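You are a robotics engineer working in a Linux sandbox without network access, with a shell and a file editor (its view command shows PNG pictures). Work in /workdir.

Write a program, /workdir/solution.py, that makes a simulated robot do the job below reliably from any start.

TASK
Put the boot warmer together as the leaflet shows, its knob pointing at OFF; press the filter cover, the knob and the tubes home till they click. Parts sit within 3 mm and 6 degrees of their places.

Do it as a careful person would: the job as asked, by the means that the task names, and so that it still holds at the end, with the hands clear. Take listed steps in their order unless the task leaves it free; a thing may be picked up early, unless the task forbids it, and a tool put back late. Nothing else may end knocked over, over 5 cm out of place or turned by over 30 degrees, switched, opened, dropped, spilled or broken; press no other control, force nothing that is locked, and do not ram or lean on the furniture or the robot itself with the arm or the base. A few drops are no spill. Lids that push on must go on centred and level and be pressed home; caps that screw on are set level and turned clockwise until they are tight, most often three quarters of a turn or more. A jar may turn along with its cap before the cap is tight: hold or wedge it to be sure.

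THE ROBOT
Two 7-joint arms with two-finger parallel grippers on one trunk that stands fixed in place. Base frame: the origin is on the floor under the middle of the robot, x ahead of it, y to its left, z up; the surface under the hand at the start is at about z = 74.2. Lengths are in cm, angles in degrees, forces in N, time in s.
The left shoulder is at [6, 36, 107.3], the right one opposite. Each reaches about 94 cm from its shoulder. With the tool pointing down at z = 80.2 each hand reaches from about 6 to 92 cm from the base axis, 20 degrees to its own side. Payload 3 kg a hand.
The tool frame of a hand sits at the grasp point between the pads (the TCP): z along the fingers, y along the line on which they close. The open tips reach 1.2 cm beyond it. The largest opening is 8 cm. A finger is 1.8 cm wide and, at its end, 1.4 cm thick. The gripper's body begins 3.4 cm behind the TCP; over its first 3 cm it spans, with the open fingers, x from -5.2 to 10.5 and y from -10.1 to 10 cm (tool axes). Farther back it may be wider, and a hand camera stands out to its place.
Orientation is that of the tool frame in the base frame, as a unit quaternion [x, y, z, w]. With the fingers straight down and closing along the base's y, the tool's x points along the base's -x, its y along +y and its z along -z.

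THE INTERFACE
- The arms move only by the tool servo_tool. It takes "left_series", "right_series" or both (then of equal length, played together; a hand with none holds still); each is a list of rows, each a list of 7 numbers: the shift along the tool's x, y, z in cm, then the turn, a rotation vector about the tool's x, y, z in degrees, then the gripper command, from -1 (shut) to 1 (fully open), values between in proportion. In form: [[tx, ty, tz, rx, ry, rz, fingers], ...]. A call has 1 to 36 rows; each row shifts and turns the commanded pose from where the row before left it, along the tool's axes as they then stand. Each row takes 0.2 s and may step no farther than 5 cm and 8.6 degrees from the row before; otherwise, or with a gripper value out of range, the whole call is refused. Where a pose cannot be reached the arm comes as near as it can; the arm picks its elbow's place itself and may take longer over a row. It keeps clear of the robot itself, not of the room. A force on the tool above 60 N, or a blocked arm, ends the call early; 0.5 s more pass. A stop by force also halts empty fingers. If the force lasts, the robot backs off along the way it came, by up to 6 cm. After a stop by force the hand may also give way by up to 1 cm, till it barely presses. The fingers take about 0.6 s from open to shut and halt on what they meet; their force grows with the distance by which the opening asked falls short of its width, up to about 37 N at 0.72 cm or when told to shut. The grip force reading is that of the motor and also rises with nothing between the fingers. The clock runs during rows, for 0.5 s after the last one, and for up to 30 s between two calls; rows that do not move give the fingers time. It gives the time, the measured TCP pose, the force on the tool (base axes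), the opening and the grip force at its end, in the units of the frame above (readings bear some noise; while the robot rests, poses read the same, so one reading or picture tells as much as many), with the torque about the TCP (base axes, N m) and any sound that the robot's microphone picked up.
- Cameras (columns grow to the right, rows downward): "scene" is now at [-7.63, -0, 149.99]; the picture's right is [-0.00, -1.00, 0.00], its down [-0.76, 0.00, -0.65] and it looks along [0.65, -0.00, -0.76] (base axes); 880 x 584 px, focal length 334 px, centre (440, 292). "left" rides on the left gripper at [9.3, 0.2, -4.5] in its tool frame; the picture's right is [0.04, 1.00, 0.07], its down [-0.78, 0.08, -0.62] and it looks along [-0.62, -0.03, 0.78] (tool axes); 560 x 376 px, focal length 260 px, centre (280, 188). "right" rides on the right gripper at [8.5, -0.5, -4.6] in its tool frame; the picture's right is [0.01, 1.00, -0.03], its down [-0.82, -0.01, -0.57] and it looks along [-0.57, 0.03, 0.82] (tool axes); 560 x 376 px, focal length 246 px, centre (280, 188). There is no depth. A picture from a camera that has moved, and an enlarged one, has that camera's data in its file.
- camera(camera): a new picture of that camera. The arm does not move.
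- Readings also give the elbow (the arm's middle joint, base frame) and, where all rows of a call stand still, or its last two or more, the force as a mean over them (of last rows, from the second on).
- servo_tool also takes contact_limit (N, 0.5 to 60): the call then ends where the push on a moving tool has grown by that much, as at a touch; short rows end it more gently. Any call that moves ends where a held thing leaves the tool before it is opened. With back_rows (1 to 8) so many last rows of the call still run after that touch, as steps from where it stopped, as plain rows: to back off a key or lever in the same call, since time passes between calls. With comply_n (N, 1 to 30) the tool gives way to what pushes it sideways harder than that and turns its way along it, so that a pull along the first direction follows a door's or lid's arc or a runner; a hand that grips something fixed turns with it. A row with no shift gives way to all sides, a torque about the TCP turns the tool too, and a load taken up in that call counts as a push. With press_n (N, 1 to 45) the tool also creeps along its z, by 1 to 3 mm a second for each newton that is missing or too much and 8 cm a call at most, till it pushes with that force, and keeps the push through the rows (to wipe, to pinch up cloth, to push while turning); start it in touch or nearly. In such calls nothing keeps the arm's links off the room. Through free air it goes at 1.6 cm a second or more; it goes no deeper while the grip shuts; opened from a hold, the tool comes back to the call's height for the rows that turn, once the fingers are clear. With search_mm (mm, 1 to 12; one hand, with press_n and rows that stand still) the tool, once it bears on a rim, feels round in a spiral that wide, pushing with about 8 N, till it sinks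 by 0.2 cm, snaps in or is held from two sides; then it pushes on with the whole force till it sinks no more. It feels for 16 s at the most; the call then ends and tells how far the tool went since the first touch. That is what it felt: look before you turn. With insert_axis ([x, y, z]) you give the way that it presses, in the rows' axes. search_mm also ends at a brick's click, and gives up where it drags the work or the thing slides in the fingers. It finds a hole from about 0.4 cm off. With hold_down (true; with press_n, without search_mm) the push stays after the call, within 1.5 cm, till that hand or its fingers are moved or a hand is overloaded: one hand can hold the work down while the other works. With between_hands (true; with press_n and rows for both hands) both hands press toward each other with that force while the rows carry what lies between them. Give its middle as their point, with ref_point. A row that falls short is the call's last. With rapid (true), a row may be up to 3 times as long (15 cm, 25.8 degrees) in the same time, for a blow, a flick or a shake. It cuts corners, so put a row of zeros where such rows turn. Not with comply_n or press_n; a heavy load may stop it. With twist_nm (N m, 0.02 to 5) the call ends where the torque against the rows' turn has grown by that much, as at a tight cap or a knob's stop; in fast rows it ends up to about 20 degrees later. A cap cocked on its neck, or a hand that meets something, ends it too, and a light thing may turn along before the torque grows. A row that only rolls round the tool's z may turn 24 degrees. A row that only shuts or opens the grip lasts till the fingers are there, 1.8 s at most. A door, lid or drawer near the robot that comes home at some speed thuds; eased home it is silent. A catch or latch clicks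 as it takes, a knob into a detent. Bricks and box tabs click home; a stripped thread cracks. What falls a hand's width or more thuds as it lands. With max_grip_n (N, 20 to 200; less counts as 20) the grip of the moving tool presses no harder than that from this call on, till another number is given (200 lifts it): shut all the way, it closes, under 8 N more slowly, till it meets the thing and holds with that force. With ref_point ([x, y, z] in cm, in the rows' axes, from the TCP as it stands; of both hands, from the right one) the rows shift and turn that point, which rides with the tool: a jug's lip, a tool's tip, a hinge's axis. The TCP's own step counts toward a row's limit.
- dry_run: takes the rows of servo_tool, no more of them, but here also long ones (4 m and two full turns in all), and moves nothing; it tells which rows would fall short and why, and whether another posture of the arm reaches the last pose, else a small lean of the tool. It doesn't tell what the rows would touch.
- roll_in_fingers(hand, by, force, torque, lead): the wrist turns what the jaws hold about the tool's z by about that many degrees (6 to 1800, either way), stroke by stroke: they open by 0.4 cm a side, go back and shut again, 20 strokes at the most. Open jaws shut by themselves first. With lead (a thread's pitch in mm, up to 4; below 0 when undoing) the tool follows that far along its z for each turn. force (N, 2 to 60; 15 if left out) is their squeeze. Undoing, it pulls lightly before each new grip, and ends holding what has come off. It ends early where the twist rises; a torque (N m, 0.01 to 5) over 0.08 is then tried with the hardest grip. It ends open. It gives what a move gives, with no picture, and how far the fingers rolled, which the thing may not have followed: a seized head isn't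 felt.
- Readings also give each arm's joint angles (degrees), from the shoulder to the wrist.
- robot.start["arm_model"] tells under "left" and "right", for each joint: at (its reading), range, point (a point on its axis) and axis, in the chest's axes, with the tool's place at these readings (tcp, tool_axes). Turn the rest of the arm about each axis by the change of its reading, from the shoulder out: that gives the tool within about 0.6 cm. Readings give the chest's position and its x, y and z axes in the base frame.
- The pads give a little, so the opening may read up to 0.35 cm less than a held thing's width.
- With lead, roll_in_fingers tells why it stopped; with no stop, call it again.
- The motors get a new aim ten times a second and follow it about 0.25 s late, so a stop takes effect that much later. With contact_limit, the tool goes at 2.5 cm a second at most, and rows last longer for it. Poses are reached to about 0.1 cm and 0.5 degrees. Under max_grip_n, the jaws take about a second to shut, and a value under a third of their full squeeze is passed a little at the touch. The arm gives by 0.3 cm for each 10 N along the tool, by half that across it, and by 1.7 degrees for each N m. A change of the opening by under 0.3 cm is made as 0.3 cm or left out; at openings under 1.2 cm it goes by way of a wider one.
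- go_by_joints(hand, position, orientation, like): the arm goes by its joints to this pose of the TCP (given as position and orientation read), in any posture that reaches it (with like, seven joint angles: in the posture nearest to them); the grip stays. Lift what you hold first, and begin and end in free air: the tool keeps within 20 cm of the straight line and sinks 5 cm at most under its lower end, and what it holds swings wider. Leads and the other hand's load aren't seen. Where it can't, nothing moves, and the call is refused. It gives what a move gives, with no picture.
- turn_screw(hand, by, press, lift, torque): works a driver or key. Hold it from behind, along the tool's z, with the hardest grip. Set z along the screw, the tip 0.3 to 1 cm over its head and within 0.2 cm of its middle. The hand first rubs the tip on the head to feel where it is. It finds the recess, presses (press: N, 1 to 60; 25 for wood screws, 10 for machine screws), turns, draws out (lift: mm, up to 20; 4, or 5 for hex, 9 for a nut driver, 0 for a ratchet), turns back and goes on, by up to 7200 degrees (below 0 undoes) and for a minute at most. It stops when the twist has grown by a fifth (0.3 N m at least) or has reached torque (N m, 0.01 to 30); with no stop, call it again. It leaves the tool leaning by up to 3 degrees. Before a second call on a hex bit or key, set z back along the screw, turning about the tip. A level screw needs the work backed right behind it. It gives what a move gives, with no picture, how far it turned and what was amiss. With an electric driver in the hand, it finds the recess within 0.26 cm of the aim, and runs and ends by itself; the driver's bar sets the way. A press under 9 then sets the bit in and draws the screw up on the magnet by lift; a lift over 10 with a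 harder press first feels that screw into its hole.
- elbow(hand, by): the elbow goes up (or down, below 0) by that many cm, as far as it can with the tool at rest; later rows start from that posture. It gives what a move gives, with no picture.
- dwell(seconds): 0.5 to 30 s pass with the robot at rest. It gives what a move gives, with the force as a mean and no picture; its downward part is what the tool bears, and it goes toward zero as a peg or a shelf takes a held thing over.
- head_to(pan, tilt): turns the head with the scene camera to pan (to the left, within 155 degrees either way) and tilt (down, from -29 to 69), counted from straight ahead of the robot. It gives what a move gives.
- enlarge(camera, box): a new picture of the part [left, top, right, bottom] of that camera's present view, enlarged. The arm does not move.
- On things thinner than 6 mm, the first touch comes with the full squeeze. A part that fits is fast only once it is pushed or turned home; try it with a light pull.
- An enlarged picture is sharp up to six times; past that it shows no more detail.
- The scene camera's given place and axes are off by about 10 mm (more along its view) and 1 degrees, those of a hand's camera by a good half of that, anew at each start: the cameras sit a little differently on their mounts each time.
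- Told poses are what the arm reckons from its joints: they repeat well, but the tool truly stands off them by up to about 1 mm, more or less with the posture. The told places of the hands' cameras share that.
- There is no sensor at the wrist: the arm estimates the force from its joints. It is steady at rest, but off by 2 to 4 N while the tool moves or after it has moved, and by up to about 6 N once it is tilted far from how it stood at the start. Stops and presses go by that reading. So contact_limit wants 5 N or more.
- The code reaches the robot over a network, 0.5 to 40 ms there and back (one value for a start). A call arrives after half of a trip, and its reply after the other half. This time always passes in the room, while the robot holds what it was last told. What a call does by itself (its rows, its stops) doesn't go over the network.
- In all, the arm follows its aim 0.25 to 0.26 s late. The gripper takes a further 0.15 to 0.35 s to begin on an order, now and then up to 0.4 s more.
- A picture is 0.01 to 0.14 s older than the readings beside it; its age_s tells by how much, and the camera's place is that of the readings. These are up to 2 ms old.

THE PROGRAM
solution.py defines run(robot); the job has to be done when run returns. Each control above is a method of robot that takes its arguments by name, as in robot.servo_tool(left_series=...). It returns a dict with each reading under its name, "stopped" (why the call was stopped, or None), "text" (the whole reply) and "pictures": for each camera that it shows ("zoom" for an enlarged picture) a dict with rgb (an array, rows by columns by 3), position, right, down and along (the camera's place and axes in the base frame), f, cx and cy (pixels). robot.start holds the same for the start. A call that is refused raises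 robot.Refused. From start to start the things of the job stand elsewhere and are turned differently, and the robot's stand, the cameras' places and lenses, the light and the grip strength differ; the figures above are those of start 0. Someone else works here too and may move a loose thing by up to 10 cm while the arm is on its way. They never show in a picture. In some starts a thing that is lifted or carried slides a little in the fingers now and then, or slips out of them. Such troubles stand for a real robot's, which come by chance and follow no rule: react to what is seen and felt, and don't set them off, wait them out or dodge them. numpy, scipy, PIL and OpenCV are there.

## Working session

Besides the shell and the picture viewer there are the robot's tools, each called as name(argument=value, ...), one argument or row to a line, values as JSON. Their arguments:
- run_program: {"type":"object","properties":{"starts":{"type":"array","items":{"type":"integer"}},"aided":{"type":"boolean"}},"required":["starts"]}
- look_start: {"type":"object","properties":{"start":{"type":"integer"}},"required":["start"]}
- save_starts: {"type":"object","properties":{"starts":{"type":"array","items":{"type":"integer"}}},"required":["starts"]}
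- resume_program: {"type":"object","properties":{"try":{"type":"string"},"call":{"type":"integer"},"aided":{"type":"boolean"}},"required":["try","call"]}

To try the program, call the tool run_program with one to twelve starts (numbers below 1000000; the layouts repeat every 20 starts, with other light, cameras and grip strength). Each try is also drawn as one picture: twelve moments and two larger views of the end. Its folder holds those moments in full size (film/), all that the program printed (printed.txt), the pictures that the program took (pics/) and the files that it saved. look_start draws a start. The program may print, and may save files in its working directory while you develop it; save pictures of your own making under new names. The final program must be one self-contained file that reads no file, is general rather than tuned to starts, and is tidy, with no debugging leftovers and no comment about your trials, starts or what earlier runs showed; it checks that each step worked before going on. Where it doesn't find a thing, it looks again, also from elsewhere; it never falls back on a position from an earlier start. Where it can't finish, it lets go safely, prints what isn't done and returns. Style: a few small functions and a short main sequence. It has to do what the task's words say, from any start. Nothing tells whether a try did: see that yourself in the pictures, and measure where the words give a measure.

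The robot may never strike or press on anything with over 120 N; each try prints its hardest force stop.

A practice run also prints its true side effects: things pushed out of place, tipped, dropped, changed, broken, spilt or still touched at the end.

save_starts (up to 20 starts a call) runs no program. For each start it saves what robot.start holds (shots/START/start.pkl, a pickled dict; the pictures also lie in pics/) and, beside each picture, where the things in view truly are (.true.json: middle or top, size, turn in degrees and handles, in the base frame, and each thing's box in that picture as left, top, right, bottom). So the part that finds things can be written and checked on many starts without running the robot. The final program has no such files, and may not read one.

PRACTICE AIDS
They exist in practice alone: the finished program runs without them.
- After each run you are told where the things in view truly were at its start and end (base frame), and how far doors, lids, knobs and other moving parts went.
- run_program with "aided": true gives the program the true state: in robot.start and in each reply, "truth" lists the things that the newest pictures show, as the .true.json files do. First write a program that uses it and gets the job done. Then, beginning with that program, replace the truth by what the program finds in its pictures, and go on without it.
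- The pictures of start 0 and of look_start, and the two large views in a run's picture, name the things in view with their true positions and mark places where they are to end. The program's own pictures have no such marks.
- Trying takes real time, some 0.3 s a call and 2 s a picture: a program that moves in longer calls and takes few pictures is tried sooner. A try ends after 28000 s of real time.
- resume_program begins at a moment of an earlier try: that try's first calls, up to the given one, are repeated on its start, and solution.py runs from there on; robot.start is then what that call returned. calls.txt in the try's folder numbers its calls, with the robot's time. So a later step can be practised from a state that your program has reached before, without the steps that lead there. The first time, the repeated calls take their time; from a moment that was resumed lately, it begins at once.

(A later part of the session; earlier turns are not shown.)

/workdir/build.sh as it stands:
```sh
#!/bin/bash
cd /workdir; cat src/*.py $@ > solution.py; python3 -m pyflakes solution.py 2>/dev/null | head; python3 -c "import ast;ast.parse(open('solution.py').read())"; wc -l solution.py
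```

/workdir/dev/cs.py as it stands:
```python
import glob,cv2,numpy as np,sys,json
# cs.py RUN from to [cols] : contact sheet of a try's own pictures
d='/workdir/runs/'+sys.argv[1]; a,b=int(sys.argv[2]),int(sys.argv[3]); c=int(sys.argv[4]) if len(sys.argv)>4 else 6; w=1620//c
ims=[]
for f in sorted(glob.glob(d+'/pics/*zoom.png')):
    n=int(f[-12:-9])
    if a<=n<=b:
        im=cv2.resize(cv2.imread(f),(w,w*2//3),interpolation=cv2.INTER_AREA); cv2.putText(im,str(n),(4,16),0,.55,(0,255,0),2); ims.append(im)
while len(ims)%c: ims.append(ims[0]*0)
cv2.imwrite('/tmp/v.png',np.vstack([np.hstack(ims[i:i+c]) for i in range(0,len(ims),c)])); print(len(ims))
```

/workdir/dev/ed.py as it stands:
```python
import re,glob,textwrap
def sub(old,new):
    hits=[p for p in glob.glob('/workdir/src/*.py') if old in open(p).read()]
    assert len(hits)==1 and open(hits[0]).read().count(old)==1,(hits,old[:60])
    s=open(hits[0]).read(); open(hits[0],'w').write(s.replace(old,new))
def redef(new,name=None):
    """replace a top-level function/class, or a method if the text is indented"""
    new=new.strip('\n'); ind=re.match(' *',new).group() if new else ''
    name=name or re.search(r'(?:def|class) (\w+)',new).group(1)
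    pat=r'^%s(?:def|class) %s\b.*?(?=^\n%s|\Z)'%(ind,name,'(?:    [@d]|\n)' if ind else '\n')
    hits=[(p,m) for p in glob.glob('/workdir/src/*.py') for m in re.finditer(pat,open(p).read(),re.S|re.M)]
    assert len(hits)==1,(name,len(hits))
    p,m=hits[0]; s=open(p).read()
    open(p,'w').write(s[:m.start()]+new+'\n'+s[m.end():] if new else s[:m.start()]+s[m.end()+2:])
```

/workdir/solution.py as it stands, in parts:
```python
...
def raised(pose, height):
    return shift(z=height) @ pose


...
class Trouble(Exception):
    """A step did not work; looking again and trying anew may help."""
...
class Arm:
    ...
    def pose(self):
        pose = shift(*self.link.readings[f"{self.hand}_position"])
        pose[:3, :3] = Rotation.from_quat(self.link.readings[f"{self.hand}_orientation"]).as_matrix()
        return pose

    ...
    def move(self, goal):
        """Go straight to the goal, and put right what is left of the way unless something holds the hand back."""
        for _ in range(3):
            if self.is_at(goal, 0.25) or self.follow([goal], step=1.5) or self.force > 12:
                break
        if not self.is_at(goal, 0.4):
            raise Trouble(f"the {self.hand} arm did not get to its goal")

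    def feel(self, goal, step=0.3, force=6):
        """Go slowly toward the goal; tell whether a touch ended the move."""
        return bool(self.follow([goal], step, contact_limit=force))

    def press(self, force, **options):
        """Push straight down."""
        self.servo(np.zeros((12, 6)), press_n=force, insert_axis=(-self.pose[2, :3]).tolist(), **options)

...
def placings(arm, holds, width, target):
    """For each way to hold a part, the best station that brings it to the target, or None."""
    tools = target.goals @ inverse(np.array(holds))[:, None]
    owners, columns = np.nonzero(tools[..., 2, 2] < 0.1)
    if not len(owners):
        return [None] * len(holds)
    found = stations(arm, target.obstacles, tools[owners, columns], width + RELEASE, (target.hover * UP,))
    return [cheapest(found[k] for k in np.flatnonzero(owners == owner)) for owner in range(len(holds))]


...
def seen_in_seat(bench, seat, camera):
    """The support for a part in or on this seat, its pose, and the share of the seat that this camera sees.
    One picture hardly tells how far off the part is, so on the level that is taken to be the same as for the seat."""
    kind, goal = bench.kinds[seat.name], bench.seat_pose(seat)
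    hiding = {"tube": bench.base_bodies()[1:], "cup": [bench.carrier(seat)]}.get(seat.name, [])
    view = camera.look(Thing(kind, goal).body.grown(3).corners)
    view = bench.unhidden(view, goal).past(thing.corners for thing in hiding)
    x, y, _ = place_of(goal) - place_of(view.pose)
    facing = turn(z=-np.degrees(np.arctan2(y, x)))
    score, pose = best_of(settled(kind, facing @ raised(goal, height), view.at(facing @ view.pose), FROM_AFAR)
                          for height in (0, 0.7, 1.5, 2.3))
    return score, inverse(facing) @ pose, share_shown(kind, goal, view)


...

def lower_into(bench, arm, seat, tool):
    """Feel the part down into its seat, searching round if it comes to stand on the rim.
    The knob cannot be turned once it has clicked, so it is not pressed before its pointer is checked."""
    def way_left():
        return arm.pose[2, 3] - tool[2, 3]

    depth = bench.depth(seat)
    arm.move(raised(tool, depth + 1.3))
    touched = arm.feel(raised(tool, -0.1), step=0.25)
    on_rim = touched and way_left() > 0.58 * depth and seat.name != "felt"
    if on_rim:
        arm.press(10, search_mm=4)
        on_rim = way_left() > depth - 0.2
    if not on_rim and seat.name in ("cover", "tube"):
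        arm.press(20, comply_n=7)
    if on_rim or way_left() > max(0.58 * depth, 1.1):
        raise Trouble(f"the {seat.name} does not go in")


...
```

```bash
cd /workdir && f=runs/053_start19*/mycalls.txt; ls runs/053_*/mycalls.txt | head -3; grep -h "search_mm" -B1 -A1 runs/053_*/mycalls.txt | cut -c1-520 | head -24; sed -n 115,124p runs/065_start272/calls.txt; sed -n 155,164p runs/065_start273/calls.txt;  python3 dev/cs.py 065_start272 138 171 6; cp /tmp/v.png /tmp/v1.png; python3 dev/cs.py 065_start273 183 225 6; cp /tmp/v.png /tmp/v2.png; python3 -c "
import cv2,numpy as np; cv2.imwrite('/tmp/v.png',np.vstack([cv2.imread('/tmp/v1.png'),cv2.imread('/tmp/v2.png')]))"
```

```text
runs/053_start191/mycalls.txt
runs/053_start192/mycalls.txt
runs/053_start193/mycalls.txt
[79] t=231.7 servo_tool l {'contact_limit': 6} hand): the force on the tool changed by as much as was asked [] pos [69.97, 9.63, 81.72] F [-1.1, -1.9, -2.2] w 6.53
[80] t=234.4 servo_tool l {'press_n': 10, 'search_mm': 4} ft hand): it sank and bears again, or is held from two sides ['heard: snap'] pos [70.01, 9.56, 81.19] F [0.8, -1.9, -0.7] w 6.53the left tool went since the first touch: [-0.02, 0.0, -0.09]
[81] t=237.3 servo_tool l {'press_n': 20}  [] pos [70.01, 9.56, 81.19] F [-5.3, 1.0, 19.6] w 6.53
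--
[98] t=275.4 servo_tool r {'contact_limit': 6} hand): the force on the tool changed by as much as was asked [] pos [61.27, 7.4, 81.82] F [0.0, 1.9, -0.3] w 2.62
[99] t=278.2 servo_tool r {'press_n': 10, 'search_mm': 4} ht hand): it sank and bears again, or is held from two sides [] pos [61.24, 7.43, 81.18] F [-2.1, 1.6, 2.3] w 2.62the right tool went since the first touch: [0.0, 0.0, -0.62]
[100] t=279.7 servo_tool r {}  [] pos [61.24, 7.44, 81.18] F [-0.5, 1.9, 0.6] w 3.3
--
[215] t=584.5 servo_tool r {'contact_limit': 6} hand): the force on the tool changed by as much as was asked [] pos [62.04, 0.23, 94.89] F [1.4, 2.1, -0.4] w 5.34
[216] t=589.8 servo_tool r {'press_n': 10, 'search_mm': 4} ht hand): it sank and bears again, or is held from two sides [] pos [62.13, 0.3, 90.08] F [0.0, 0.1, 1.3] w 5.34the right tool went since the first touch: [0.08, 0.08, -4.79]
[217] t=591.1 servo_tool r {}  [] pos [62.12, 0.29, 90.08] F [0.7, 0.5, -0.5] w 6.05
--
[122] t=357.9 servo_tool l {'contact_limit': 6} hand): the force on the tool changed by as much as was asked [] pos [61.7, 10.33, 81.53] F [-0.6, -1.3, -1.4] w 2.55
[123] t=362.8 servo_tool l {'press_n': 10, 'search_mm': 4} ft hand): it sank and bears again, or is held from two sides [] pos [61.31, 10.54, 80.71] F [-0.5, -1.3, 0.1] w 2.55the left tool went since the first touch: [-0.34, 0.16, -0.8]
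[124] t=364.3 servo_tool l {}  [] pos [61.32, 10.53, 80.71] F [-0.6, -1.2, -0.2] w 3.25
--
[158] t=460.2 servo_tool r {'contact_limit': 6} hand): the force on the tool changed by as much as was asked [] pos [68.37, 8.7, 92.9] F [0.7, -1.2, 0.9] w 3.28
[159] t=465.4 servo_tool r {'press_n': 10, 'search_mm': 4} ht hand): it sank and bears again, or is held from two sides [] pos [68.21, 8.52, 90.96] F [0.2, -2.4, 0.3] w 3.28the right tool went since the first touch: [-0.16, -0.17, -1.93]
[160] t=468.3 servo_tool r {'press_n': 20}  [] pos [68.26, 8.53, 90.94] F [-4.1, -3.8, 20.5] w 3.28
--
[242] t=676.4 servo_tool r {'contact_limit': 6} hand): the force on the tool changed by as much as was asked [] pos [68.31, 8.65, 94.45] F [-0.5, 0.6, 0.6] w 5.42
[243] t=690.5 servo_tool r {'press_n': 10, 'search_mm': 4} ht hand): it sank and bears again, or is held from two sides [] pos [68.13, 8.88, 89.64] F [-0.4, -0.2, 2.7] w 5.45the right tool went since the first touch: [-0.2, 0.22, -0.01]
[244] t=691.8 servo_tool r {}  [] pos [68.11, 8.88, 89.64] F [0.1, 0.5, 0.4] w 6.15
--
115 346.2 s servo_tool
116 347.7 s servo_tool
117 353.9 s servo_tool
118 353.9 s enlarge
119 355.3 s servo_tool
120 357.5 s servo_tool
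121 375.1 s servo_tool
122 376.9 s servo_tool
123 378.2 s servo_tool
124 378.9 s servo_tool
155 476.5 s servo_tool
156 478.1 s servo_tool
157 481.6 s servo_tool
158 481.6 s enlarge
159 483.1 s servo_tool
160 485.3 s servo_tool
161 502.6 s servo_tool
162 504.6 s servo_tool
163 505.9 s servo_tool
164 506.6 s servo_tool
12
12
```

View /tmp/v.png

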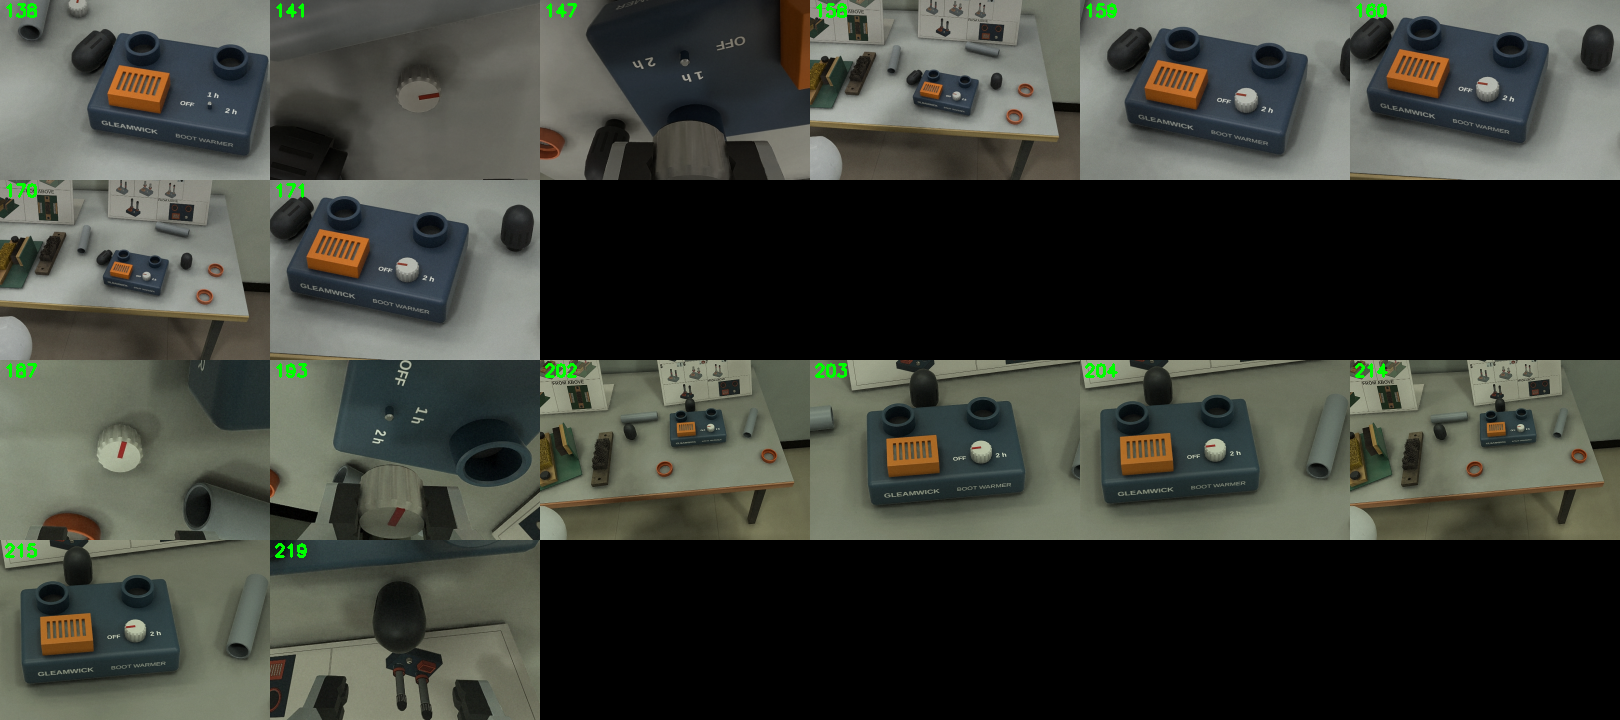

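```bash
cd /workdir/dev && python3 - <<'EOF'
from ed import *
redef('''def lower_into(bench, arm, seat, tool):
    """Feel the part down into its seat. If it comes to stand on the rim, bear on it lightly, and then search round.
    The knob cannot be turned once it has clicked, so it is not pressed home before its pointer is checked."""
    def way_left():
        return arm.pose[2, 3] - tool[2, 3]

    depth, on_rim = bench.depth(seat), False
    arm.move(raised(tool, depth + 1.3))
    touched = arm.feel(raised(tool, -0.1), step=0.25)
    for manner in ({}, {"search_mm": 4}):
        if touched and way_left() > 0.58 * depth and seat.name != "felt":
            arm.press(10, **manner)
            on_rim = way_left() > depth - 0.2
    if not on_rim and seat.name in ("cover", "tube"):
        arm.press(20, comply_n=7)
    if on_rim or way_left() > max(0.58 * depth, 1.1):
        raise Trouble(f"the {seat.name} does not go in")
''')
sub("for height in (0, 0.7, 1.5, 2.3))","for height in (0, 0.25, 0.5, 0.75, 1.5, 2.3))")
sub('''    """For each way to hold a part, the best station that brings it to the target, or None."""''','''    """For each way to hold a part, the best station that brings it to the target with no finger under it, or None."""''')
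sub("np.nonzero(tools[..., 2, 2] < 0.1)","np.nonzero((tools[..., 2, 2] < 0.1) & (np.abs(tools[..., 2, 1]) < 0.8))")
EOF
cd .. && ./build.sh && python3 dev/tidy.py && diff /tmp/solution_065.py solution.py; ./build.sh dev/debug.py; cat dev/sum.sh
```

```text
2122 solution.py
unused ['run']
undefined []
long []
prints ['print(f"Setback: {trouble}.")', 'print("Not done: the base could not be located, so nothing was fitted.")', 'print(f"Not done: {\'; \'.join(faults)}." if faults else "The boot warmer is put together.")']
files []
longest [(25, 'get_bearings'), (24, 'solve'), (24, 'grasps'), (22, 'match_edges'), (22, 'look_closely'), (22, 'aim')]
1218c1218
<     """For each way to hold a part, the best station that brings it to the target, or None."""
---
>     """For each way to hold a part, the best station that brings it to the target with no finger under it, or None."""
1220c1220
<     owners, columns = np.nonzero(tools[..., 2, 2] < 0.1)
---
>     owners, columns = np.nonzero((tools[..., 2, 2] < 0.1) & (np.abs(tools[..., 2, 1]) < 0.8))
1417c1417
<                           for height in (0, 0.7, 1.5, 2.3))
---
>                           for height in (0, 0.25, 0.5, 0.75, 1.5, 2.3))
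1760,1761c1760,1761
<     """Feel the part down into its seat, searching round if it comes to stand on the rim.
<     The knob cannot be turned once it has clicked, so it is not pressed before its pointer is checked."""
---
>     """Feel the part down into its seat. If it comes to stand on the rim, bear on it lightly, and then search round.
>     The knob cannot be turned once it has clicked, so it is not pressed home before its pointer is checked."""
1765c1765
<     depth = bench.depth(seat)
---
>     depth, on_rim = bench.depth(seat), False
1768,1771c1768,1771
<     on_rim = touched and way_left() > 0.58 * depth and seat.name != "felt"
<     if on_rim:
<         arm.press(10, search_mm=4)
<         on_rim = way_left() > depth - 0.2
---
>     for manner in ({}, {"search_mm": 4}):
>         if touched and way_left() > 0.58 * depth and seat.name != "felt":
>             arm.press(10, **manner)
>             on_rim = way_left() > depth - 0.2
2240 solution.py
#!/bin/bash
# short digest of runs
for d in /workdir/runs/$1*; do echo "== $(basename $d)"; python3 - $d <<'PY'
import re,sys
out=[]
for l in open(sys.argv[1]+'/my.txt'):
    l=l.rstrip(); m=re.match(r'\[(\d+)\] +(.*)',l)
    if not m: out.append('\n'+l); continue
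    n,t=m.groups()
    if t.startswith('PICK'): w=t.split(); out.append(f"{n}:{w[1][:3]}{w[2][0].upper()}{w[6]}"+('>away' if 'AWAY' in t else ''))
    elif t.startswith('LANDED'): out.append(f'\n {n} {t}')
    elif 'slipped' in t or 'go_by_joints' in t or ('thud' in t and 'left the' not in t): pass
    elif 'search_mm' in t and 'snap' not in t: out.append('srch')
    elif t.startswith('PUSH'): out.append(f"{n}:{t}")
    elif t.startswith('Setback'): out.append(f"!{n} {t[9:70]}")
    elif t.startswith('inspect'): out.append('ok' if 'True' in t else '')
    elif t.startswith('look_round') and 'missing [] bad []' not in t:
        s=re.sub(r" tilt.*?'|'| clutter.*|missing \[\] | bad \[\]","",t[11:])[:90]
        key=re.sub(r'[-\d. ]','',s)
        if key!=globals().get('last'): out.append(f"<{n} {s}>")
        last=key
    elif t.startswith('! ') and 'snap' not in t: out.append(f"({n} {t[2:].split(' pos')[0]})")
    elif t.startswith(('Not done','The boot','real','Trace','VERDICT')): out.append(f"{n} "+t[:120])
print(' '.join(out))
PY
done
```

run_program(
  starts=[267,272,273,249,257,275],
  aided=true,
)

```text
start 267: the program ran to its end; ended at 704 s after 278 calls; force stops 0; side effects: none; picture: runs/067_start267/film.png
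truly, at the start (base frame, cm): boot warmer base middle [67.6, 0.8, 77.8], turned -132.0 degrees; felt filter middle [46.0, 10.5, 75.1], turned 57.0 degrees; drip cup middle [48.0, -6.4, 75.0], turned 148.0 degrees; nozzle middle [54.3, 7.9, 77.7], turned -36.0 degrees; drip cup middle [67.1, -21.5, 75.0], turned -24.0 degrees; nozzle middle [60.7, -23.2, 77.7], turned 7.0 degrees; filter cover middle [65.6, 28.8, 75.3], turned 140.0 degrees; timer knob middle [76.2, -18.6, 75.1], turned -98.0 degrees; air tube middle [53.4, 28.3, 75.9], turned -92.0 degrees; air tube middle [49.7, -20.9, 75.9], turned 142.0 degrees; worn sole brush middle [66.0, 40.8, 76.3], turned -107.0 degrees
truly, at the end (base frame, cm): boot warmer base middle [67.6, 0.7, 77.8], turned -132.0 degrees; felt filter middle [67.7, 6.3, 80.1], turned 48.0 degrees; drip cup middle [66.2, -6.1, 82.1], turned -166.0 degrees; nozzle middle [66.2, -6.0, 95.6], turned -64.0 degrees; drip cup middle [74.1, 2.8, 82.1], turned -10.0 degrees; nozzle middle [74.1, 2.9, 95.6], turned 56.0 degrees; filter cover middle [67.7, 6.4, 80.3], turned 48.0 degrees; timer knob middle [61.5, -0.3, 80.1], turned -134.0 degrees; air tube middle [66.2, -6.0, 86.4], turned 93.0 degrees; air tube middle [74.1, 2.9, 86.4], turned -101.0 degrees; thumb nut middle [52.4, 62.8, 77.7], turned -102.0 degrees; boot scraper middle [61.9, 60.7, 79.0], turned -102.0 degrees
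The boot warmer is put together.
real 706 s, cpu 80

start 272: the program ran to its end; ended at 778 s after 297 calls; force stops 0; side effects: none; picture: runs/067_start272/film.png
truly, at the start (base frame, cm): boot warmer base middle [65.4, 14.9, 77.5], turned -95.0 degrees; felt filter middle [46.0, 35.6, 74.9], turned -101.0 degrees; drip cup middle [63.4, -13.2, 74.8], turned 150.0 degrees; nozzle middle [55.9, 34.9, 77.5], turned -94.0 degrees; drip cup middle [50.6, -9.4, 74.8], turned -80.0 degrees; nozzle middle [63.9, -2.2, 77.5], turned -18.0 degrees; filter cover middle [81.8, -7.7, 75.1], turned 157.0 degrees; timer knob middle [72.0, 33.6, 74.9], turned -173.0 degrees; air tube middle [71.9, 39.6, 75.7], turned -82.0 degrees; air tube middle [83.3, 4.7, 75.7], turned 169.0 degrees; worn sole brush middle [63.4, 50.4, 76.1], turned -87.0 degrees; boot scraper middle [56.1, 65.1, 78.7], turned -85.0 degrees; thumb nut middle [46.5, 64.2, 77.4], turned -85.0 degrees; new sole brush middle [56.1, 65.1, 76.9], turned -85.0 degrees; thumb nut middle [65.6, 66.0, 77.4], turned -85.0 degrees
truly, at the end (base frame, cm): boot warmer base middle [65.4, 14.9, 77.5], turned -94.0 degrees; felt filter middle [62.2, 19.5, 79.8], turned -94.0 degrees; drip cup middle [68.4, 8.9, 81.8], turned 145.0 degrees; nozzle middle [68.3, 8.9, 95.0], turned -112.0 degrees; drip cup middle [69.2, 20.6, 81.8], turned -22.0 degrees; nozzle middle [69.2, 20.5, 95.0], turned -10.0 degrees; filter cover middle [62.2, 19.4, 80.0], turned 86.0 degrees; timer knob middle [61.3, 10.5, 79.8], turned -94.0 degrees; air tube middle [69.2, 20.5, 86.0], turned 69.0 degrees; air tube middle [68.3, 8.9, 86.0], turned 100.0 degrees; thumb nut middle [46.5, 64.2, 77.4], turned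 -85.0 degrees; boot scraper middle [56.1, 65.1, 78.7], turned -85.0 degrees; new sole brush middle [56.1, 65.1, 76.9], turned -85.0 degrees
truly, parts that move: light switch rocker turns from -7 (shut) to 7 (open) degrees: 7 at the start, 7 to 7 on the way, 7 at the end
The boot warmer is put together.
real 785 s, cpu 117

start 273: the program ran to its end; ended at 900 s after 333 calls; force stops 0; side effects: none; picture: runs/067_start273/film.png
truly, at the start (base frame, cm): boot warmer base middle [62.7, 3.3, 77.6], turned -82.0 degrees; felt filter middle [57.5, 19.9, 74.9], turned 55.0 degrees; drip cup middle [44.8, 14.6, 74.9], turned -64.0 degrees; nozzle middle [60.3, 29.1, 77.6], turned -97.0 degrees; drip cup middle [50.0, -23.4, 74.9], turned -149.0 degrees; nozzle middle [74.8, 6.5, 77.6], turned 125.0 degrees; filter cover middle [47.4, -6.0, 75.2], turned -158.0 degrees; timer knob middle [53.7, -12.3, 74.9], turned -98.0 degrees; air tube middle [70.1, 27.4, 75.8], turned -171.0 degrees; air tube middle [66.4, -18.5, 75.8], turned 73.0 degrees; worn sole brush middle [50.4, 37.6, 76.2], turned -82.0 degrees; thumb nut middle [41.0, 53.4, 77.5], turned -63.0 degrees; boot scraper middle [49.8, 57.9, 78.9], turned -63.0 degrees; new sole brush middle [49.8, 57.9, 77.0], turned -63.0 degrees; leaflet middle [90.9, 0.0, 86.8], turned -80.0 degrees
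truly, at the end (base frame, cm): boot warmer base middle [62.9, 3.8, 77.6], turned -83.0 degrees; felt filter middle [58.7, 7.7, 80.0], turned 97.0 degrees; drip cup middle [67.1, -1.8, 82.0], turned -70.0 degrees; nozzle middle [67.1, -1.7, 95.6], turned -25.0 degrees; drip cup middle [65.8, 10.2, 82.0], turned -98.0 degrees; nozzle middle [65.7, 10.2, 95.6], turned 71.0 degrees; filter cover middle [58.8, 7.7, 80.2], turned -83.0 degrees; timer knob middle [59.7, -1.4, 80.0], turned -82.0 degrees; air tube middle [65.7, 10.2, 86.4], turned 68.0 degrees; air tube middle [67.1, -1.7, 86.4], turned 172.0 degrees; thumb nut middle [41.0, 53.4, 77.5], turned -63.0 degrees; boot scraper middle [49.8, 57.9, 78.9], turned -63.0 degrees; new sole brush middle [49.8, 57.9, 77.0], turned -63.0 degrees; worn sole brush middle [50.4, 37.6, 76.2], turned -82.0 degrees; thumb nut middle [58.7, 62.4, 77.5], turned -63.0 degrees
truly, parts that move: light switch rocker turns from -7 (shut) to 7 (open) degrees: 7 at the start, 7 to 7 on the way, 7 at the end
The boot warmer is put together.
real 914 s, cpu 139

start 249: the program ran to its end; ended at 832 s after 323 calls; force stops 0; side effects: none; picture: runs/067_start249/film.png
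truly, at the start (base frame, cm): boot warmer base middle [57.1, -9.2, 77.5], turned 6.0 degrees; felt filter middle [48.0, 14.3, 74.8], turned 111.0 degrees; drip cup middle [59.9, 5.6, 74.7], turned 51.0 degrees; nozzle middle [70.5, 18.5, 77.4], turned -91.0 degrees; drip cup middle [38.1, -10.5, 74.7], turned -94.0 degrees; nozzle middle [38.0, -19.8, 77.4], turned 52.0 degrees; filter cover middle [46.1, 3.0, 75.0], turned 43.0 degrees; timer knob middle [60.6, -34.0, 74.8], turned -140.0 degrees; air tube middle [49.5, 22.7, 75.6], turned 177.0 degrees; air tube middle [44.7, -27.9, 75.6], turned 0.0 degrees; worn sole brush middle [59.0, 31.3, 76.0], turned -92.0 degrees; boot scraper middle [51.9, 50.4, 78.7], turned -105.0 degrees; thumb nut middle [61.4, 47.8, 77.4], turned -105.0 degrees; new sole brush middle [51.9, 50.4, 76.8], turned -105.0 degrees; thumb nut middle [42.3, 52.9, 77.4], turned -105.0 degrees; leaflet middle [87.9, -1.6, 88.1], turned -95.0 degrees
truly, at the end (base frame, cm): boot warmer base middle [57.1, -9.2, 77.5], turned 6.0 degrees; felt filter middle [53.3, 5.5, 74.8], turned 80.0 degrees; drip cup middle [59.9, 5.6, 74.7], turned 51.0 degrees; nozzle middle [70.5, 18.5, 77.4], turned -91.0 degrees; drip cup middle [38.1, -10.5, 74.7], turned -94.0 degrees; nozzle middle [38.0, -19.8, 77.4], turned 52.0 degrees; filter cover middle [46.1, 3.0, 75.0], turned 43.0 degrees; timer knob middle [60.6, -34.0, 74.8], turned -140.0 degrees; air tube middle [49.6, 25.6, 75.7], turned 87.0 degrees; air tube middle [44.7, -27.9, 75.6], turned 0.0 degrees; thumb nut middle [42.3, 52.9, 77.4], turned -105.0 degrees; boot scraper middle [51.9, 50.4, 78.7], turned -105.0 degrees; new sole brush middle [51.9, 50.4, 76.8], turned -105.0 degrees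; thumb nut middle [61.4, 47.8, 77.4], turned -105.0 degrees
Not done: a felt is not fitted; a cover is not fitted; a knob is not fitted; a tube is not fitted; a tube is not fitted; a cup is not fitted; a cup is not fitted; a nozzle is not fitted; a nozzle is not fitted.
real 708 s, cpu 135

start 257: the program ran to its end; ended at 782 s after 288 calls; force stops 0; side effects: none; picture: runs/067_start257/film.png
truly, at the start (base frame, cm): boot warmer base middle [51.6, 5.2, 76.8], turned -81.0 degrees; felt filter middle [40.5, -14.9, 74.1], turned 78.0 degrees; drip cup middle [64.2, -14.4, 74.1], turned -124.0 degrees; nozzle middle [39.3, 24.8, 76.7], turned -177.0 degrees; drip cup middle [54.6, -10.7, 74.1], turned -109.0 degrees; nozzle middle [40.0, -6.4, 76.7], turned -148.0 degrees; filter cover middle [37.8, 6.1, 74.3], turned -41.0 degrees; timer knob middle [32.1, 34.4, 74.1], turned 75.0 degrees; air tube middle [52.0, 27.4, 75.0], turned -143.0 degrees; air tube middle [66.6, 6.1, 75.0], turned 1.0 degrees; worn sole brush middle [39.7, 41.7, 75.4], turned -100.0 degrees; leaflet middle [82.3, 18.0, 86.9], turned -91.0 degrees
truly, at the end (base frame, cm): boot warmer base middle [51.6, 5.2, 76.8], turned -81.0 degrees; felt filter middle [47.3, 8.8, 79.1], turned 99.0 degrees; drip cup middle [55.9, -0.2, 81.2], turned 147.0 degrees; nozzle middle [54.1, 11.6, 94.7], turned 147.0 degrees; drip cup middle [54.0, 11.7, 81.2], turned -111.0 degrees; nozzle middle [56.0, -0.2, 94.7], turned -124.0 degrees; filter cover middle [47.3, 8.9, 79.4], turned -81.0 degrees; timer knob middle [48.6, -0.2, 79.1], turned -81.0 degrees; air tube middle [54.1, 11.6, 85.5], turned 39.0 degrees; air tube middle [56.0, -0.2, 85.5], turned -141.0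 degrees; thumb nut middle [37.2, 59.2, 76.8], turned -80.0 degrees; boot scraper middle [47.1, 60.9, 78.1], turned -80.0 degrees; worn sole brush middle [39.7, 41.7, 75.4], turned -100.0 degrees; new sole brush middle [47.1, 60.9, 76.2], turned -80.0 degrees; thumb nut middle [56.9, 62.6, 76.8], turned -80.0 degrees
The boot warmer is put together.
real 772 s, cpu 123

start 275: the program ran to its end; ended at 888 s after 324 calls; force stops 0; side effects: none; picture: runs/067_start275/film.png
truly, at the start (base frame, cm): boot warmer base middle [48.0, -14.7, 78.0], turned -17.0 degrees; felt filter middle [30.5, 3.3, 75.0], turned -45.0 degrees; drip cup middle [48.5, 13.0, 75.0], turned 69.0 degrees; nozzle middle [44.4, 0.8, 77.9], turned 58.0 degrees; drip cup middle [39.9, -34.9, 75.0], turned -80.0 degrees; nozzle middle [33.4, -26.7, 77.9], turned -142.0 degrees; filter cover middle [29.2, -13.3, 75.3], turned 58.0 degrees; timer knob middle [25.4, -40.0, 75.0], turned 71.0 degrees; air tube middle [61.3, 9.0, 76.0], turned 130.0 degrees; air tube middle [46.7, -27.1, 82.0], turned 26.0 degrees; worn sole brush middle [52.7, 22.5, 76.2], turned -87.0 degrees; leaflet middle [79.1, -21.2, 88.3], turned -94.0 degrees; boot scraper middle [49.5, 39.6, 78.9], turned -97.0 degrees; thumb nut middle [59.2, 38.4, 77.5], turned -97.0 degrees; new sole brush middle [49.5, 39.6, 77.0], turned -97.0 degrees; thumb nut middle [39.7, 40.7, 77.5], turned -97.0 degrees
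truly, at the end (base frame, cm): boot warmer base middle [48.3, -14.5, 78.0], turned -18.0 degrees; felt filter middle [42.5, -16.7, 80.5], turned -19.0 degrees; drip cup middle [43.2, -8.9, 82.8], turned 67.0 degrees; nozzle middle [43.3, -8.8, 97.5], turned 40.0 degrees; drip cup middle [55.6, -13.0, 82.8], turned -106.0 degrees; nozzle middle [55.6, -13.0, 97.5], turned -56.0 degrees; filter cover middle [42.5, -16.8, 80.8], turned -18.0 degrees; timer knob middle [51.9, -20.2, 80.5], turned -18.0 degrees; air tube middle [55.7, -13.0, 87.5], turned 58.0 degrees; air tube middle [43.3, -8.9, 87.5], turned 10.0 degrees; thumb nut middle [39.7, 40.7, 77.5], turned -97.0 degrees; boot scraper middle [49.5, 39.6, 78.9], turned -97.0 degrees; new sole brush middle [49.5, 39.6, 77.0], turned -97.0 degrees
The boot warmer is put together.
real 851 s, cpu 112
```

```bash
cd /workdir && ./build.sh; dev/sum.sh 067 | cut -c1-2600; grep -h "press_n': 10" runs/067_*/mycalls.txt | awk '{print $2,$5,$6,$7,$8}' | grep -c search;  grep -h "press_n': 10" runs/067_*/mycalls.txt | grep -vc search; python3 dev/cs.py 067_start249 60 260 8
```

```text
2122 solution.py
== 067_start249
49:felR0 !61 the felt does not sit well in the fingers. <66 bad [felt err [-0.18 -0.15 -0.79]]> 66:felR0 !70 the felt does not lie as it was seen. 73:felR7 !81 the fingers missed the felt. 85:felL0 (92 servo_tool l {} stopped in row 3 (left hand): the held thing left the tool []) 98:felL8 (109 servo_tool l {} stopped in row 4 (left hand): the held thing left the tool []) 115:PUSH felt [-1.83 -2.38  0.  ] 126:felR0 !138 the felt does not sit well in the fingers. 142:felR0 (150 servo_tool r {} stopped in row 3 (right hand): the held thing left the tool []) 157:felR0 !170 the felt does not sit well in the fingers.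 175:felL0 (181 servo_tool l {} stopped in row 5 (left hand): the held thing left the tool []) !186 the felt does not sit well in the fingers. 189:felL8 (198 servo_tool l {} stopped in row 3 (left hand): the held thing left the tool []) 204:PUSH felt [ 2.82 -1.03 -0.  ] 215:felR0 (224 servo_tool r {} stopped in row 3 (right hand): the held thing left the tool []) 232:felR0 (241 servo_tool r {} stopped in row 3 (right hand): the held thing left the tool []) 248:felR0 (256 servo_tool r {} stopped in row 3 (right hand): the held thing left the tool []) 264:felL0 (270 servo_tool l {} stopped in row 3 (left hand): the held thing left the tool []) !277 the felt does not sit well in the fingers. 284:felL15 (293 servo_tool l {} stopped in row 4 (left hand): the held thing left the tool []) 300:PUSH felt [ 0.9  -2.86 -0.  ] !303 the felt does not lie as it was seen. 307:PUSH felt [-0.58 -2.94 -0.  ] !309 the felt does not lie as it was seen. 311:PUSH felt [ 0.85 -2.88 -0.  ] <322 missing [felt]> 322 Not done: a felt is not fitted; a cover is not fitted; a knob is not fitted; a tube is not fitted; a tube is not fitted; 323 VERDICT ['felt 19.58 74', 'cover 18.54 37', 'knob 22.09 146', 'tube 24.90 90', 'tube 31.15 90', 'cup 15.12 0', 'cup 13.2 323 real 708 s, cpu 135
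== 067_start257
47:felL15 ok 66:covR0  ok 93:knoR38  ok 123:PUSH tube [-3.   -0.07  0.  ] <135 missing [tube]> 137:PUSH tube [-0.15  7.    0.  ] 149:tubL33>away 162:tubL30  ok 196:tubL15 ok 218:cupR0 ok 236:cupR0 ok 253:nozL0 ok 269:nozR0 ok 287 The boot warmer is put together. 288 VERDICT [] clicks 4 288 real 772 s, cpu 123
== 067_start267
52:felL30 ok 75:covL0  ok 105:knoR0 !113 the fingers missed the knob. 118:knoR15  ok 146:tubL45  ok 176:tubR45  ok 209:cupL0 ok 227:cupR0 ok 244:nozR0 ok 260:nozR0 ok 277 The boot warmer is put together. 278 VERDICT [] clicks 4 278 real 706 s, cpu 80
== 067_start272
<38 missing [tube]> 48:nozL0>away 60:felL0 ok 78:covR15 ok 106:knoL0  ok 133:tubR20>away 149:tubL45 ok 170:tubL17 ok 195:cupL0 srch !210 the cup does not go in. !211 the cup has to be taken anew. (212 servo_tool l {} stopped in row 21 (left hand): the held thing left the tool []) 225:cupL0 ok 242:cupR0 ok 260:nozL0 ok 278:nozL0 ok 296 The boot warmer is put together. 297 VERDICT [] clicks 4 297 real 785 s, cpu 117
== 067_start273
50:felR0 ok 73:covR0 !75 the cover does not lie as it was seen. 78:covL0 ok 99:knoL0  ok 128:nozL0>away 141:tubR30 (149 servo_tool r {} stopped in row 8 (right hand): the held thing left the tool ['heard: thud']) 156:PUSH tube [3.   0.09 0.  ] 167:tubL15  ok 196:tubR24  ok 230:cupR0 ok 247:cupL0 ok 263:nozL0 ok 279:nozL0 (286 servo_tool l {} stopped in row 4 (left hand): the held thing left the tool ['heard: thud']) <290 missing [nozzle]> 299:nozR0>away 313:nozR45 srch ok 332 The boot warmer is put together. 333 VERDICT [] clicks 4 333 real 914 s, cpu 139
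== 067_start275
<39 missing [knob]> 70:felL0 ok 103:PUSH cover [-1.61 -2.53 -0.  ] 122:covL7  ok 162:knoR45>away !168 the hand met something over the knob. 171:knoR45  ok 197:tubL0  ok 225:tubL30 ok 245:cupL15 ok 261:cupL15 srch ok 286:nozL0 ok 305:nozL0 ok 323 The boot warmer is put together. 324 VERDICT [] clicks 4 324 real 851 s, cpu 112
4
10
48
```

View /tmp/v.png

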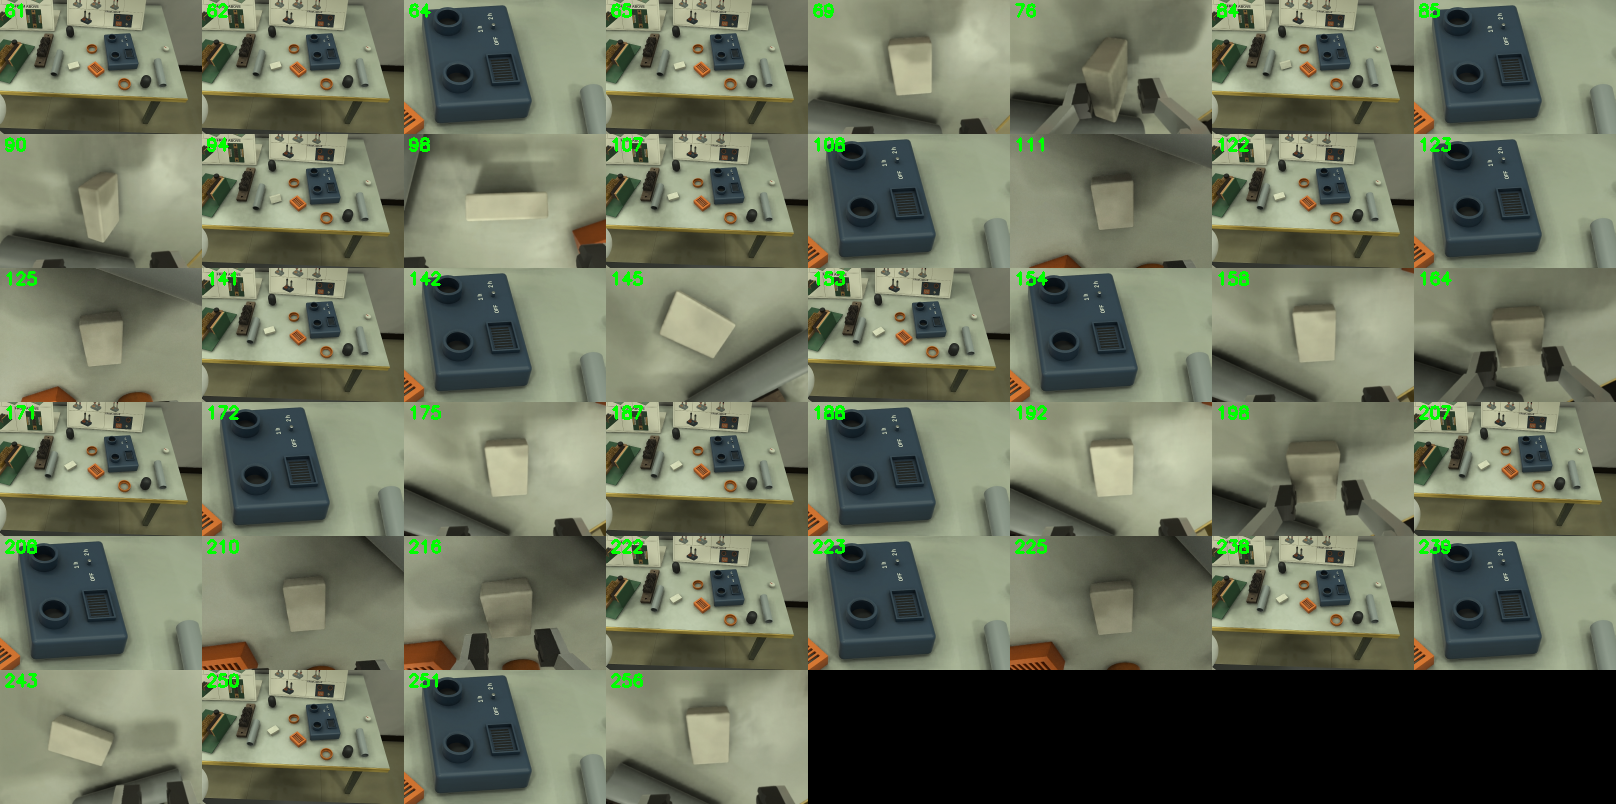

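```bash
cd /workdir && W=170 dev/rng.sh 067_start249 49 152 mycalls.txt | sed 's/servo_tool //; s/hand): the force on the tool changed by as much as was asked/TOUCH/' | grep -v enlarge | cut -c1-150; cat dev/rng.sh
```

```text
[50] t=164.7 r {}  [] pos [53.21, 7.31, 88.04] F [1.9, -1.3, -1.3] w 5.15
[51] t=166.2 r {}  [] pos [47.7, 14.65, 82.6] F [2.8, -0.7, -0.5] w 5.15
[53] t=167.5 r {}  [] pos [47.97, 14.55, 81.57] F [3.0, -1.7, -1.5] w 5.15
[54] t=170.5 r {'contact_limit': 8}  [] pos [48.01, 14.49, 75.97] F [2.3, 0.3, -1.3] w 5.15
[55] t=171.6 r {}  [] pos [48.0, 14.5, 75.97] F [2.3, 1.1, -1.6] w 3.86
[56] t=173.7 r {}  [] pos [48.0, 14.5, 75.97] F [2.3, 1.1, -1.6] w 3.37
[57] t=175.1 r {}  [] pos [47.98, 14.49, 77.24] F [1.6, 0.8, -0.7] w 3.37
[59] t=176.5 r {}  [] pos [48.02, 14.52, 76.05] F [2.9, 0.5, -0.1] w 3.37
[60] t=177.8 r {}  [] pos [48.02, 14.52, 76.05] F [2.8, 0.5, -0.1] w 5.18
[61] t=179.3 r {}  [] pos [47.95, 14.58, 82.5] F [3.4, 1.4, -3.3] w 5.18
[62] t=187.1 r {}  [] pos [38.98, -51.03, 113.77] F [4.2, -1.2, -1.6] w 5.18
[63] t=188.2 r {}  [] pos [36.18, -52.12, 114.13] F [4.0, 1.0, -0.8] w 5.18
[64] t=189.0 r {}  [] pos [35.97, -52.02, 114.3] F [3.7, 1.0, -2.2] w 5.18
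[67] t=199.0 r {}  [] pos [52.06, 8.87, 86.49] F [1.9, 1.3, 0.3] w 5.18
[68] t=200.3 r {}  [] pos [47.67, 14.37, 82.19] F [2.5, 1.0, -1.2] w 5.18
[69] t=201.1 r {}  [] pos [47.93, 14.48, 82.55] F [1.2, 1.0, -0.8] w 5.18
[71] t=209.4 r {}  [] pos [38.85, -50.99, 113.71] F [3.5, 0.5, -1.3] w 5.18
[72] t=210.5 r {}  [] pos [35.98, -52.09, 114.11] F [4.2, -0.4, 0.0] w 5.18
[74] t=220.3 r {}  [] pos [57.64, -0.98, 92.6] F [3.5, 0.8, -1.2] w 7.16
[75] t=222.8 r {}  [] pos [48.25, 14.76, 82.27] F [1.7, 2.2, -2.0] w 7.16
[77] t=224.3 r {}  [] pos [48.23, 14.28, 81.54] F [4.2, -1.0, -2.9] w 7.16
[78] t=227.2 r {'contact_limit': 8}  [] pos [48.3, 14.4, 75.99] F [2.3, -0.9, -0.4] w 7.16
[79] t=232.1 r {}  [] pos [48.26, 14.39, 75.96] F [3.2, 0.4, -2.2] w 1.82
[80] t=233.7 r {}  [] pos [48.26, 14.39, 75.96] F [3.2, 0.4, -2.2] w 7.19
[81] t=235.2 r {}  [] pos [48.23, 14.32, 82.47] F [3.3, 0.3, -0.9] w 7.19
[82] t=242.9 r {}  [] pos [44.78, -47.94, 112.45] F [3.1, 0.4, -2.1] w 7.19
[83] t=245.1 r {}  [] pos [35.83, -51.87, 114.37] F [2.6, -1.4, -0.5] w 7.19
[86] t=255.3 l {}  [] pos [50.07, 17.36, 82.5] F [0.1, 0.8, 0.7] w 5.21
[88] t=256.5 l {}  [] pos [50.08, 17.53, 81.55] F [0.0, 0.0, 0.4] w 5.21
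[89] t=259.5 l {'contact_limit': 8}  [] pos [50.1, 17.52, 76.05] F [-0.2, 0.9, 0.1] w 5.21
[90] t=260.8 l {}  [] pos [50.1, 17.54, 76.03] F [0.0, 0.9, 0.5] w 3.8
[91] t=262.5 l {}  [] pos [50.15, 17.55, 76.2] F [-0.8, 1.7, 3.8] w 3.46
[92] t=263.4 l {} stopped in row 3 (left hand): the held thing left the tool [] pos [50.17, 17.52, 76.83] F [-0.3, 1.0, -0.3] w 3.4
[93] t=265.6 l {}  [] pos [50.17, 17.52, 76.82] F [-0.2, 1.0, -0.4] w 3.4
[94] t=266.9 l {}  [] pos [50.17, 17.52, 76.82] F [-0.1, 1.0, -0.3] w 5.21
[95] t=268.2 l {}  [] pos [50.11, 17.54, 82.52] F [0.0, -0.7, -0.1] w 5.21
[96] t=274.2 l {}  [] pos [35.92, 52.08, 114.18] F [0.3, -0.5, 0.5] w 5.21
[99] t=282.9 l {}  [] pos [50.09, 17.39, 82.36] F [-0.2, -0.1, 0.2] w 5.21
[101] t=284.2 l {}  [] pos [50.23, 17.38, 81.53] F [-0.2, -0.9, 0.4] w 5.21
[102] t=287.1 l {'contact_limit': 8}  [] pos [50.17, 17.38, 75.91] F [-0.3, 0.2, 1.3] w 5.21
[103] t=288.4 l {}  [] pos [50.17, 17.38, 75.91] F [-0.3, 0.2, 1.2] w 3.8
[104] t=290.2 l {}  [] pos [50.19, 17.38, 76.03] F [-0.8, 0.4, 3.8] w 3.53
[105] t=291.1 l {}  [] pos [50.19, 17.38, 75.93] F [-0.4, 0.3, 1.0] w 3.83
[106] t=293.0 l {}  [] pos [50.22, 17.35, 76.13] F [-1.2, 0.9, 5.2] w 3.5
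[107] t=294.6 l {}  [] pos [50.27, 17.33, 76.09] F [-0.7, 0.6, 0.9] w 3.8
[108] t=296.5 l {}  [] pos [50.35, 17.3, 76.35] F [-1.0, 0.8, 6.0] w 3.4
[109] t=297.5 l {} stopped in row 4 (left hand): the held thing left the tool [] pos [50.19, 17.4, 76.86] F [-0.5, 0.7, 0.1] w 3.3
[110] t=299.6 l {}  [] pos [50.17, 17.4, 76.89] F [-0.5, 0.8, -0.2] w 3.3
[111] t=300.9 l {}  [] pos [50.17, 17.4, 76.89] F [-0.6, 0.8, -0.2] w 5.21
[112] t=302.3 l {}  [] pos [50.23, 17.34, 82.49] F [-0.4, -0.4, 0.2] w 5.21
[113] t=308.6 l {}  [] pos [35.83, 52.02, 114.3] F [0.1, -0.7, 0.0] w 5.21
[116] t=321.8 r {}  [] pos [60.91, 8.72, 91.64] F [2.3, -0.5, -1.0] w 1.82
[117] t=323.7 r {}  [] pos [53.37, 20.37, 82.36] F [4.3, -1.4, 0.0] w 1.82
[119] t=329.2 r {'contact_limit': 6}  [] pos [53.37, 20.42, 75.98] F [3.6, -0.3, -0.2] w 1.82
[120] t=332.1 r {'contact_limit': 20}  [] pos [51.46, 18.11, 76.11] F [3.6, 1.9, -1.4] w 1.82
[121] t=333.6 r {}  [] pos [51.46, 18.16, 82.55] F [2.8, 0.3, -3.7] w 1.82
[122] t=341.4 r {}  [] pos [41.7, -49.63, 113.78] F [4.6, -0.2, -1.2] w 1.82
[123] t=342.9 r {}  [] pos [35.57, -52.04, 114.18] F [3.5, -0.6, -1.2] w 1.82
[124] t=343.7 r {}  [] pos [35.98, -52.02, 114.3] F [2.8, -0.6, -2.2] w 1.82
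[127] t=353.6 r {}  [] pos [54.38, 8.85, 88.55] F [2.1, -0.6, 0.2] w 5.21
[128] t=355.1 r {}  [] pos [48.93, 16.23, 82.68] F [4.0, -0.3, -2.3] w 5.21
[130] t=356.4 r {}  [] pos [49.09, 16.17, 81.56] F [3.2, -0.5, -1.2] w 5.21
[131] t=359.3 r {'contact_limit': 8}  [] pos [49.12, 16.17, 76.02] F [4.0, -1.0, 0.5] w 5.21
[132] t=360.6 r {}  [] pos [49.14, 16.14, 76.02] F [4.3, -1.4, -1.0] w 3.8
[133] t=362.4 r {}  [] pos [49.18, 16.14, 76.43] F [2.5, 0.8, 8.7] w 3.43
[134] t=363.7 r {}  [] pos [49.16, 16.11, 77.34] F [1.3, 0.9, -0.8] w 3.37
[136] t=364.9 r {}  [] pos [49.18, 16.13, 76.46] F [2.9, 0.7, 2.3] w 3.4
[137] t=366.2 r {}  [] pos [49.18, 16.13, 76.45] F [3.1, 0.9, 0.2] w 5.18
[138] t=367.8 r {}  [] pos [49.13, 16.1, 82.44] F [3.6, 0.4, -1.2] w 5.18
[139] t=375.5 r {}  [] pos [43.09, -48.65, 113.48] F [3.5, 2.1, -2.1] w 5.18
[140] t=377.3 r {}  [] pos [36.12, -52.03, 114.35] F [3.2, -0.5, -2.4] w 5.18
[143] t=387.3 r {}  [] pos [54.4, 8.97, 88.25] F [3.5, -0.7, -0.4] w 5.18
[144] t=388.9 r {}  [] pos [48.96, 16.36, 82.41] F [3.7, -0.7, -2.1] w 5.18
[146] t=390.2 r {}  [] pos [49.15, 16.25, 81.54] F [3.9, 0.0, 0.6] w 5.18
[147] t=393.1 r {'contact_limit': 8}  [] pos [49.11, 16.2, 76.05] F [2.7, 0.2, 0.6] w 5.18
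[148] t=394.4 r {}  [] pos [49.17, 16.22, 75.97] F [3.4, -0.3, -0.1] w 3.8
[149] t=396.1 r {}  [] pos [49.21, 16.27, 76.17] F [2.0, 0.2, 2.1] w 3.46
[150] t=397.2 r {} stopped in row 3 (right hand): the held thing left the tool [] pos [49.2, 16.16, 76.76] F [2.5, -1.1, -1.8] w 3.4
[151] t=399.3 r {}  [] pos [49.2, 16.16, 76.75] F [2.9, -1.1, -0.5] w 3.4
[152] t=400.7 r {}  [] pos [49.2, 16.16, 76.76] F [3.0, -1.1, -0.5] w 5.18
#!/bin/bash
# rng.sh RUN from to [file]
awk -F'[][]' -v a=$2 -v b=$3 '$2>=a && $2<=b' /workdir/runs/$1/${4:-my.txt} | cut -c1-${W:-200}
```

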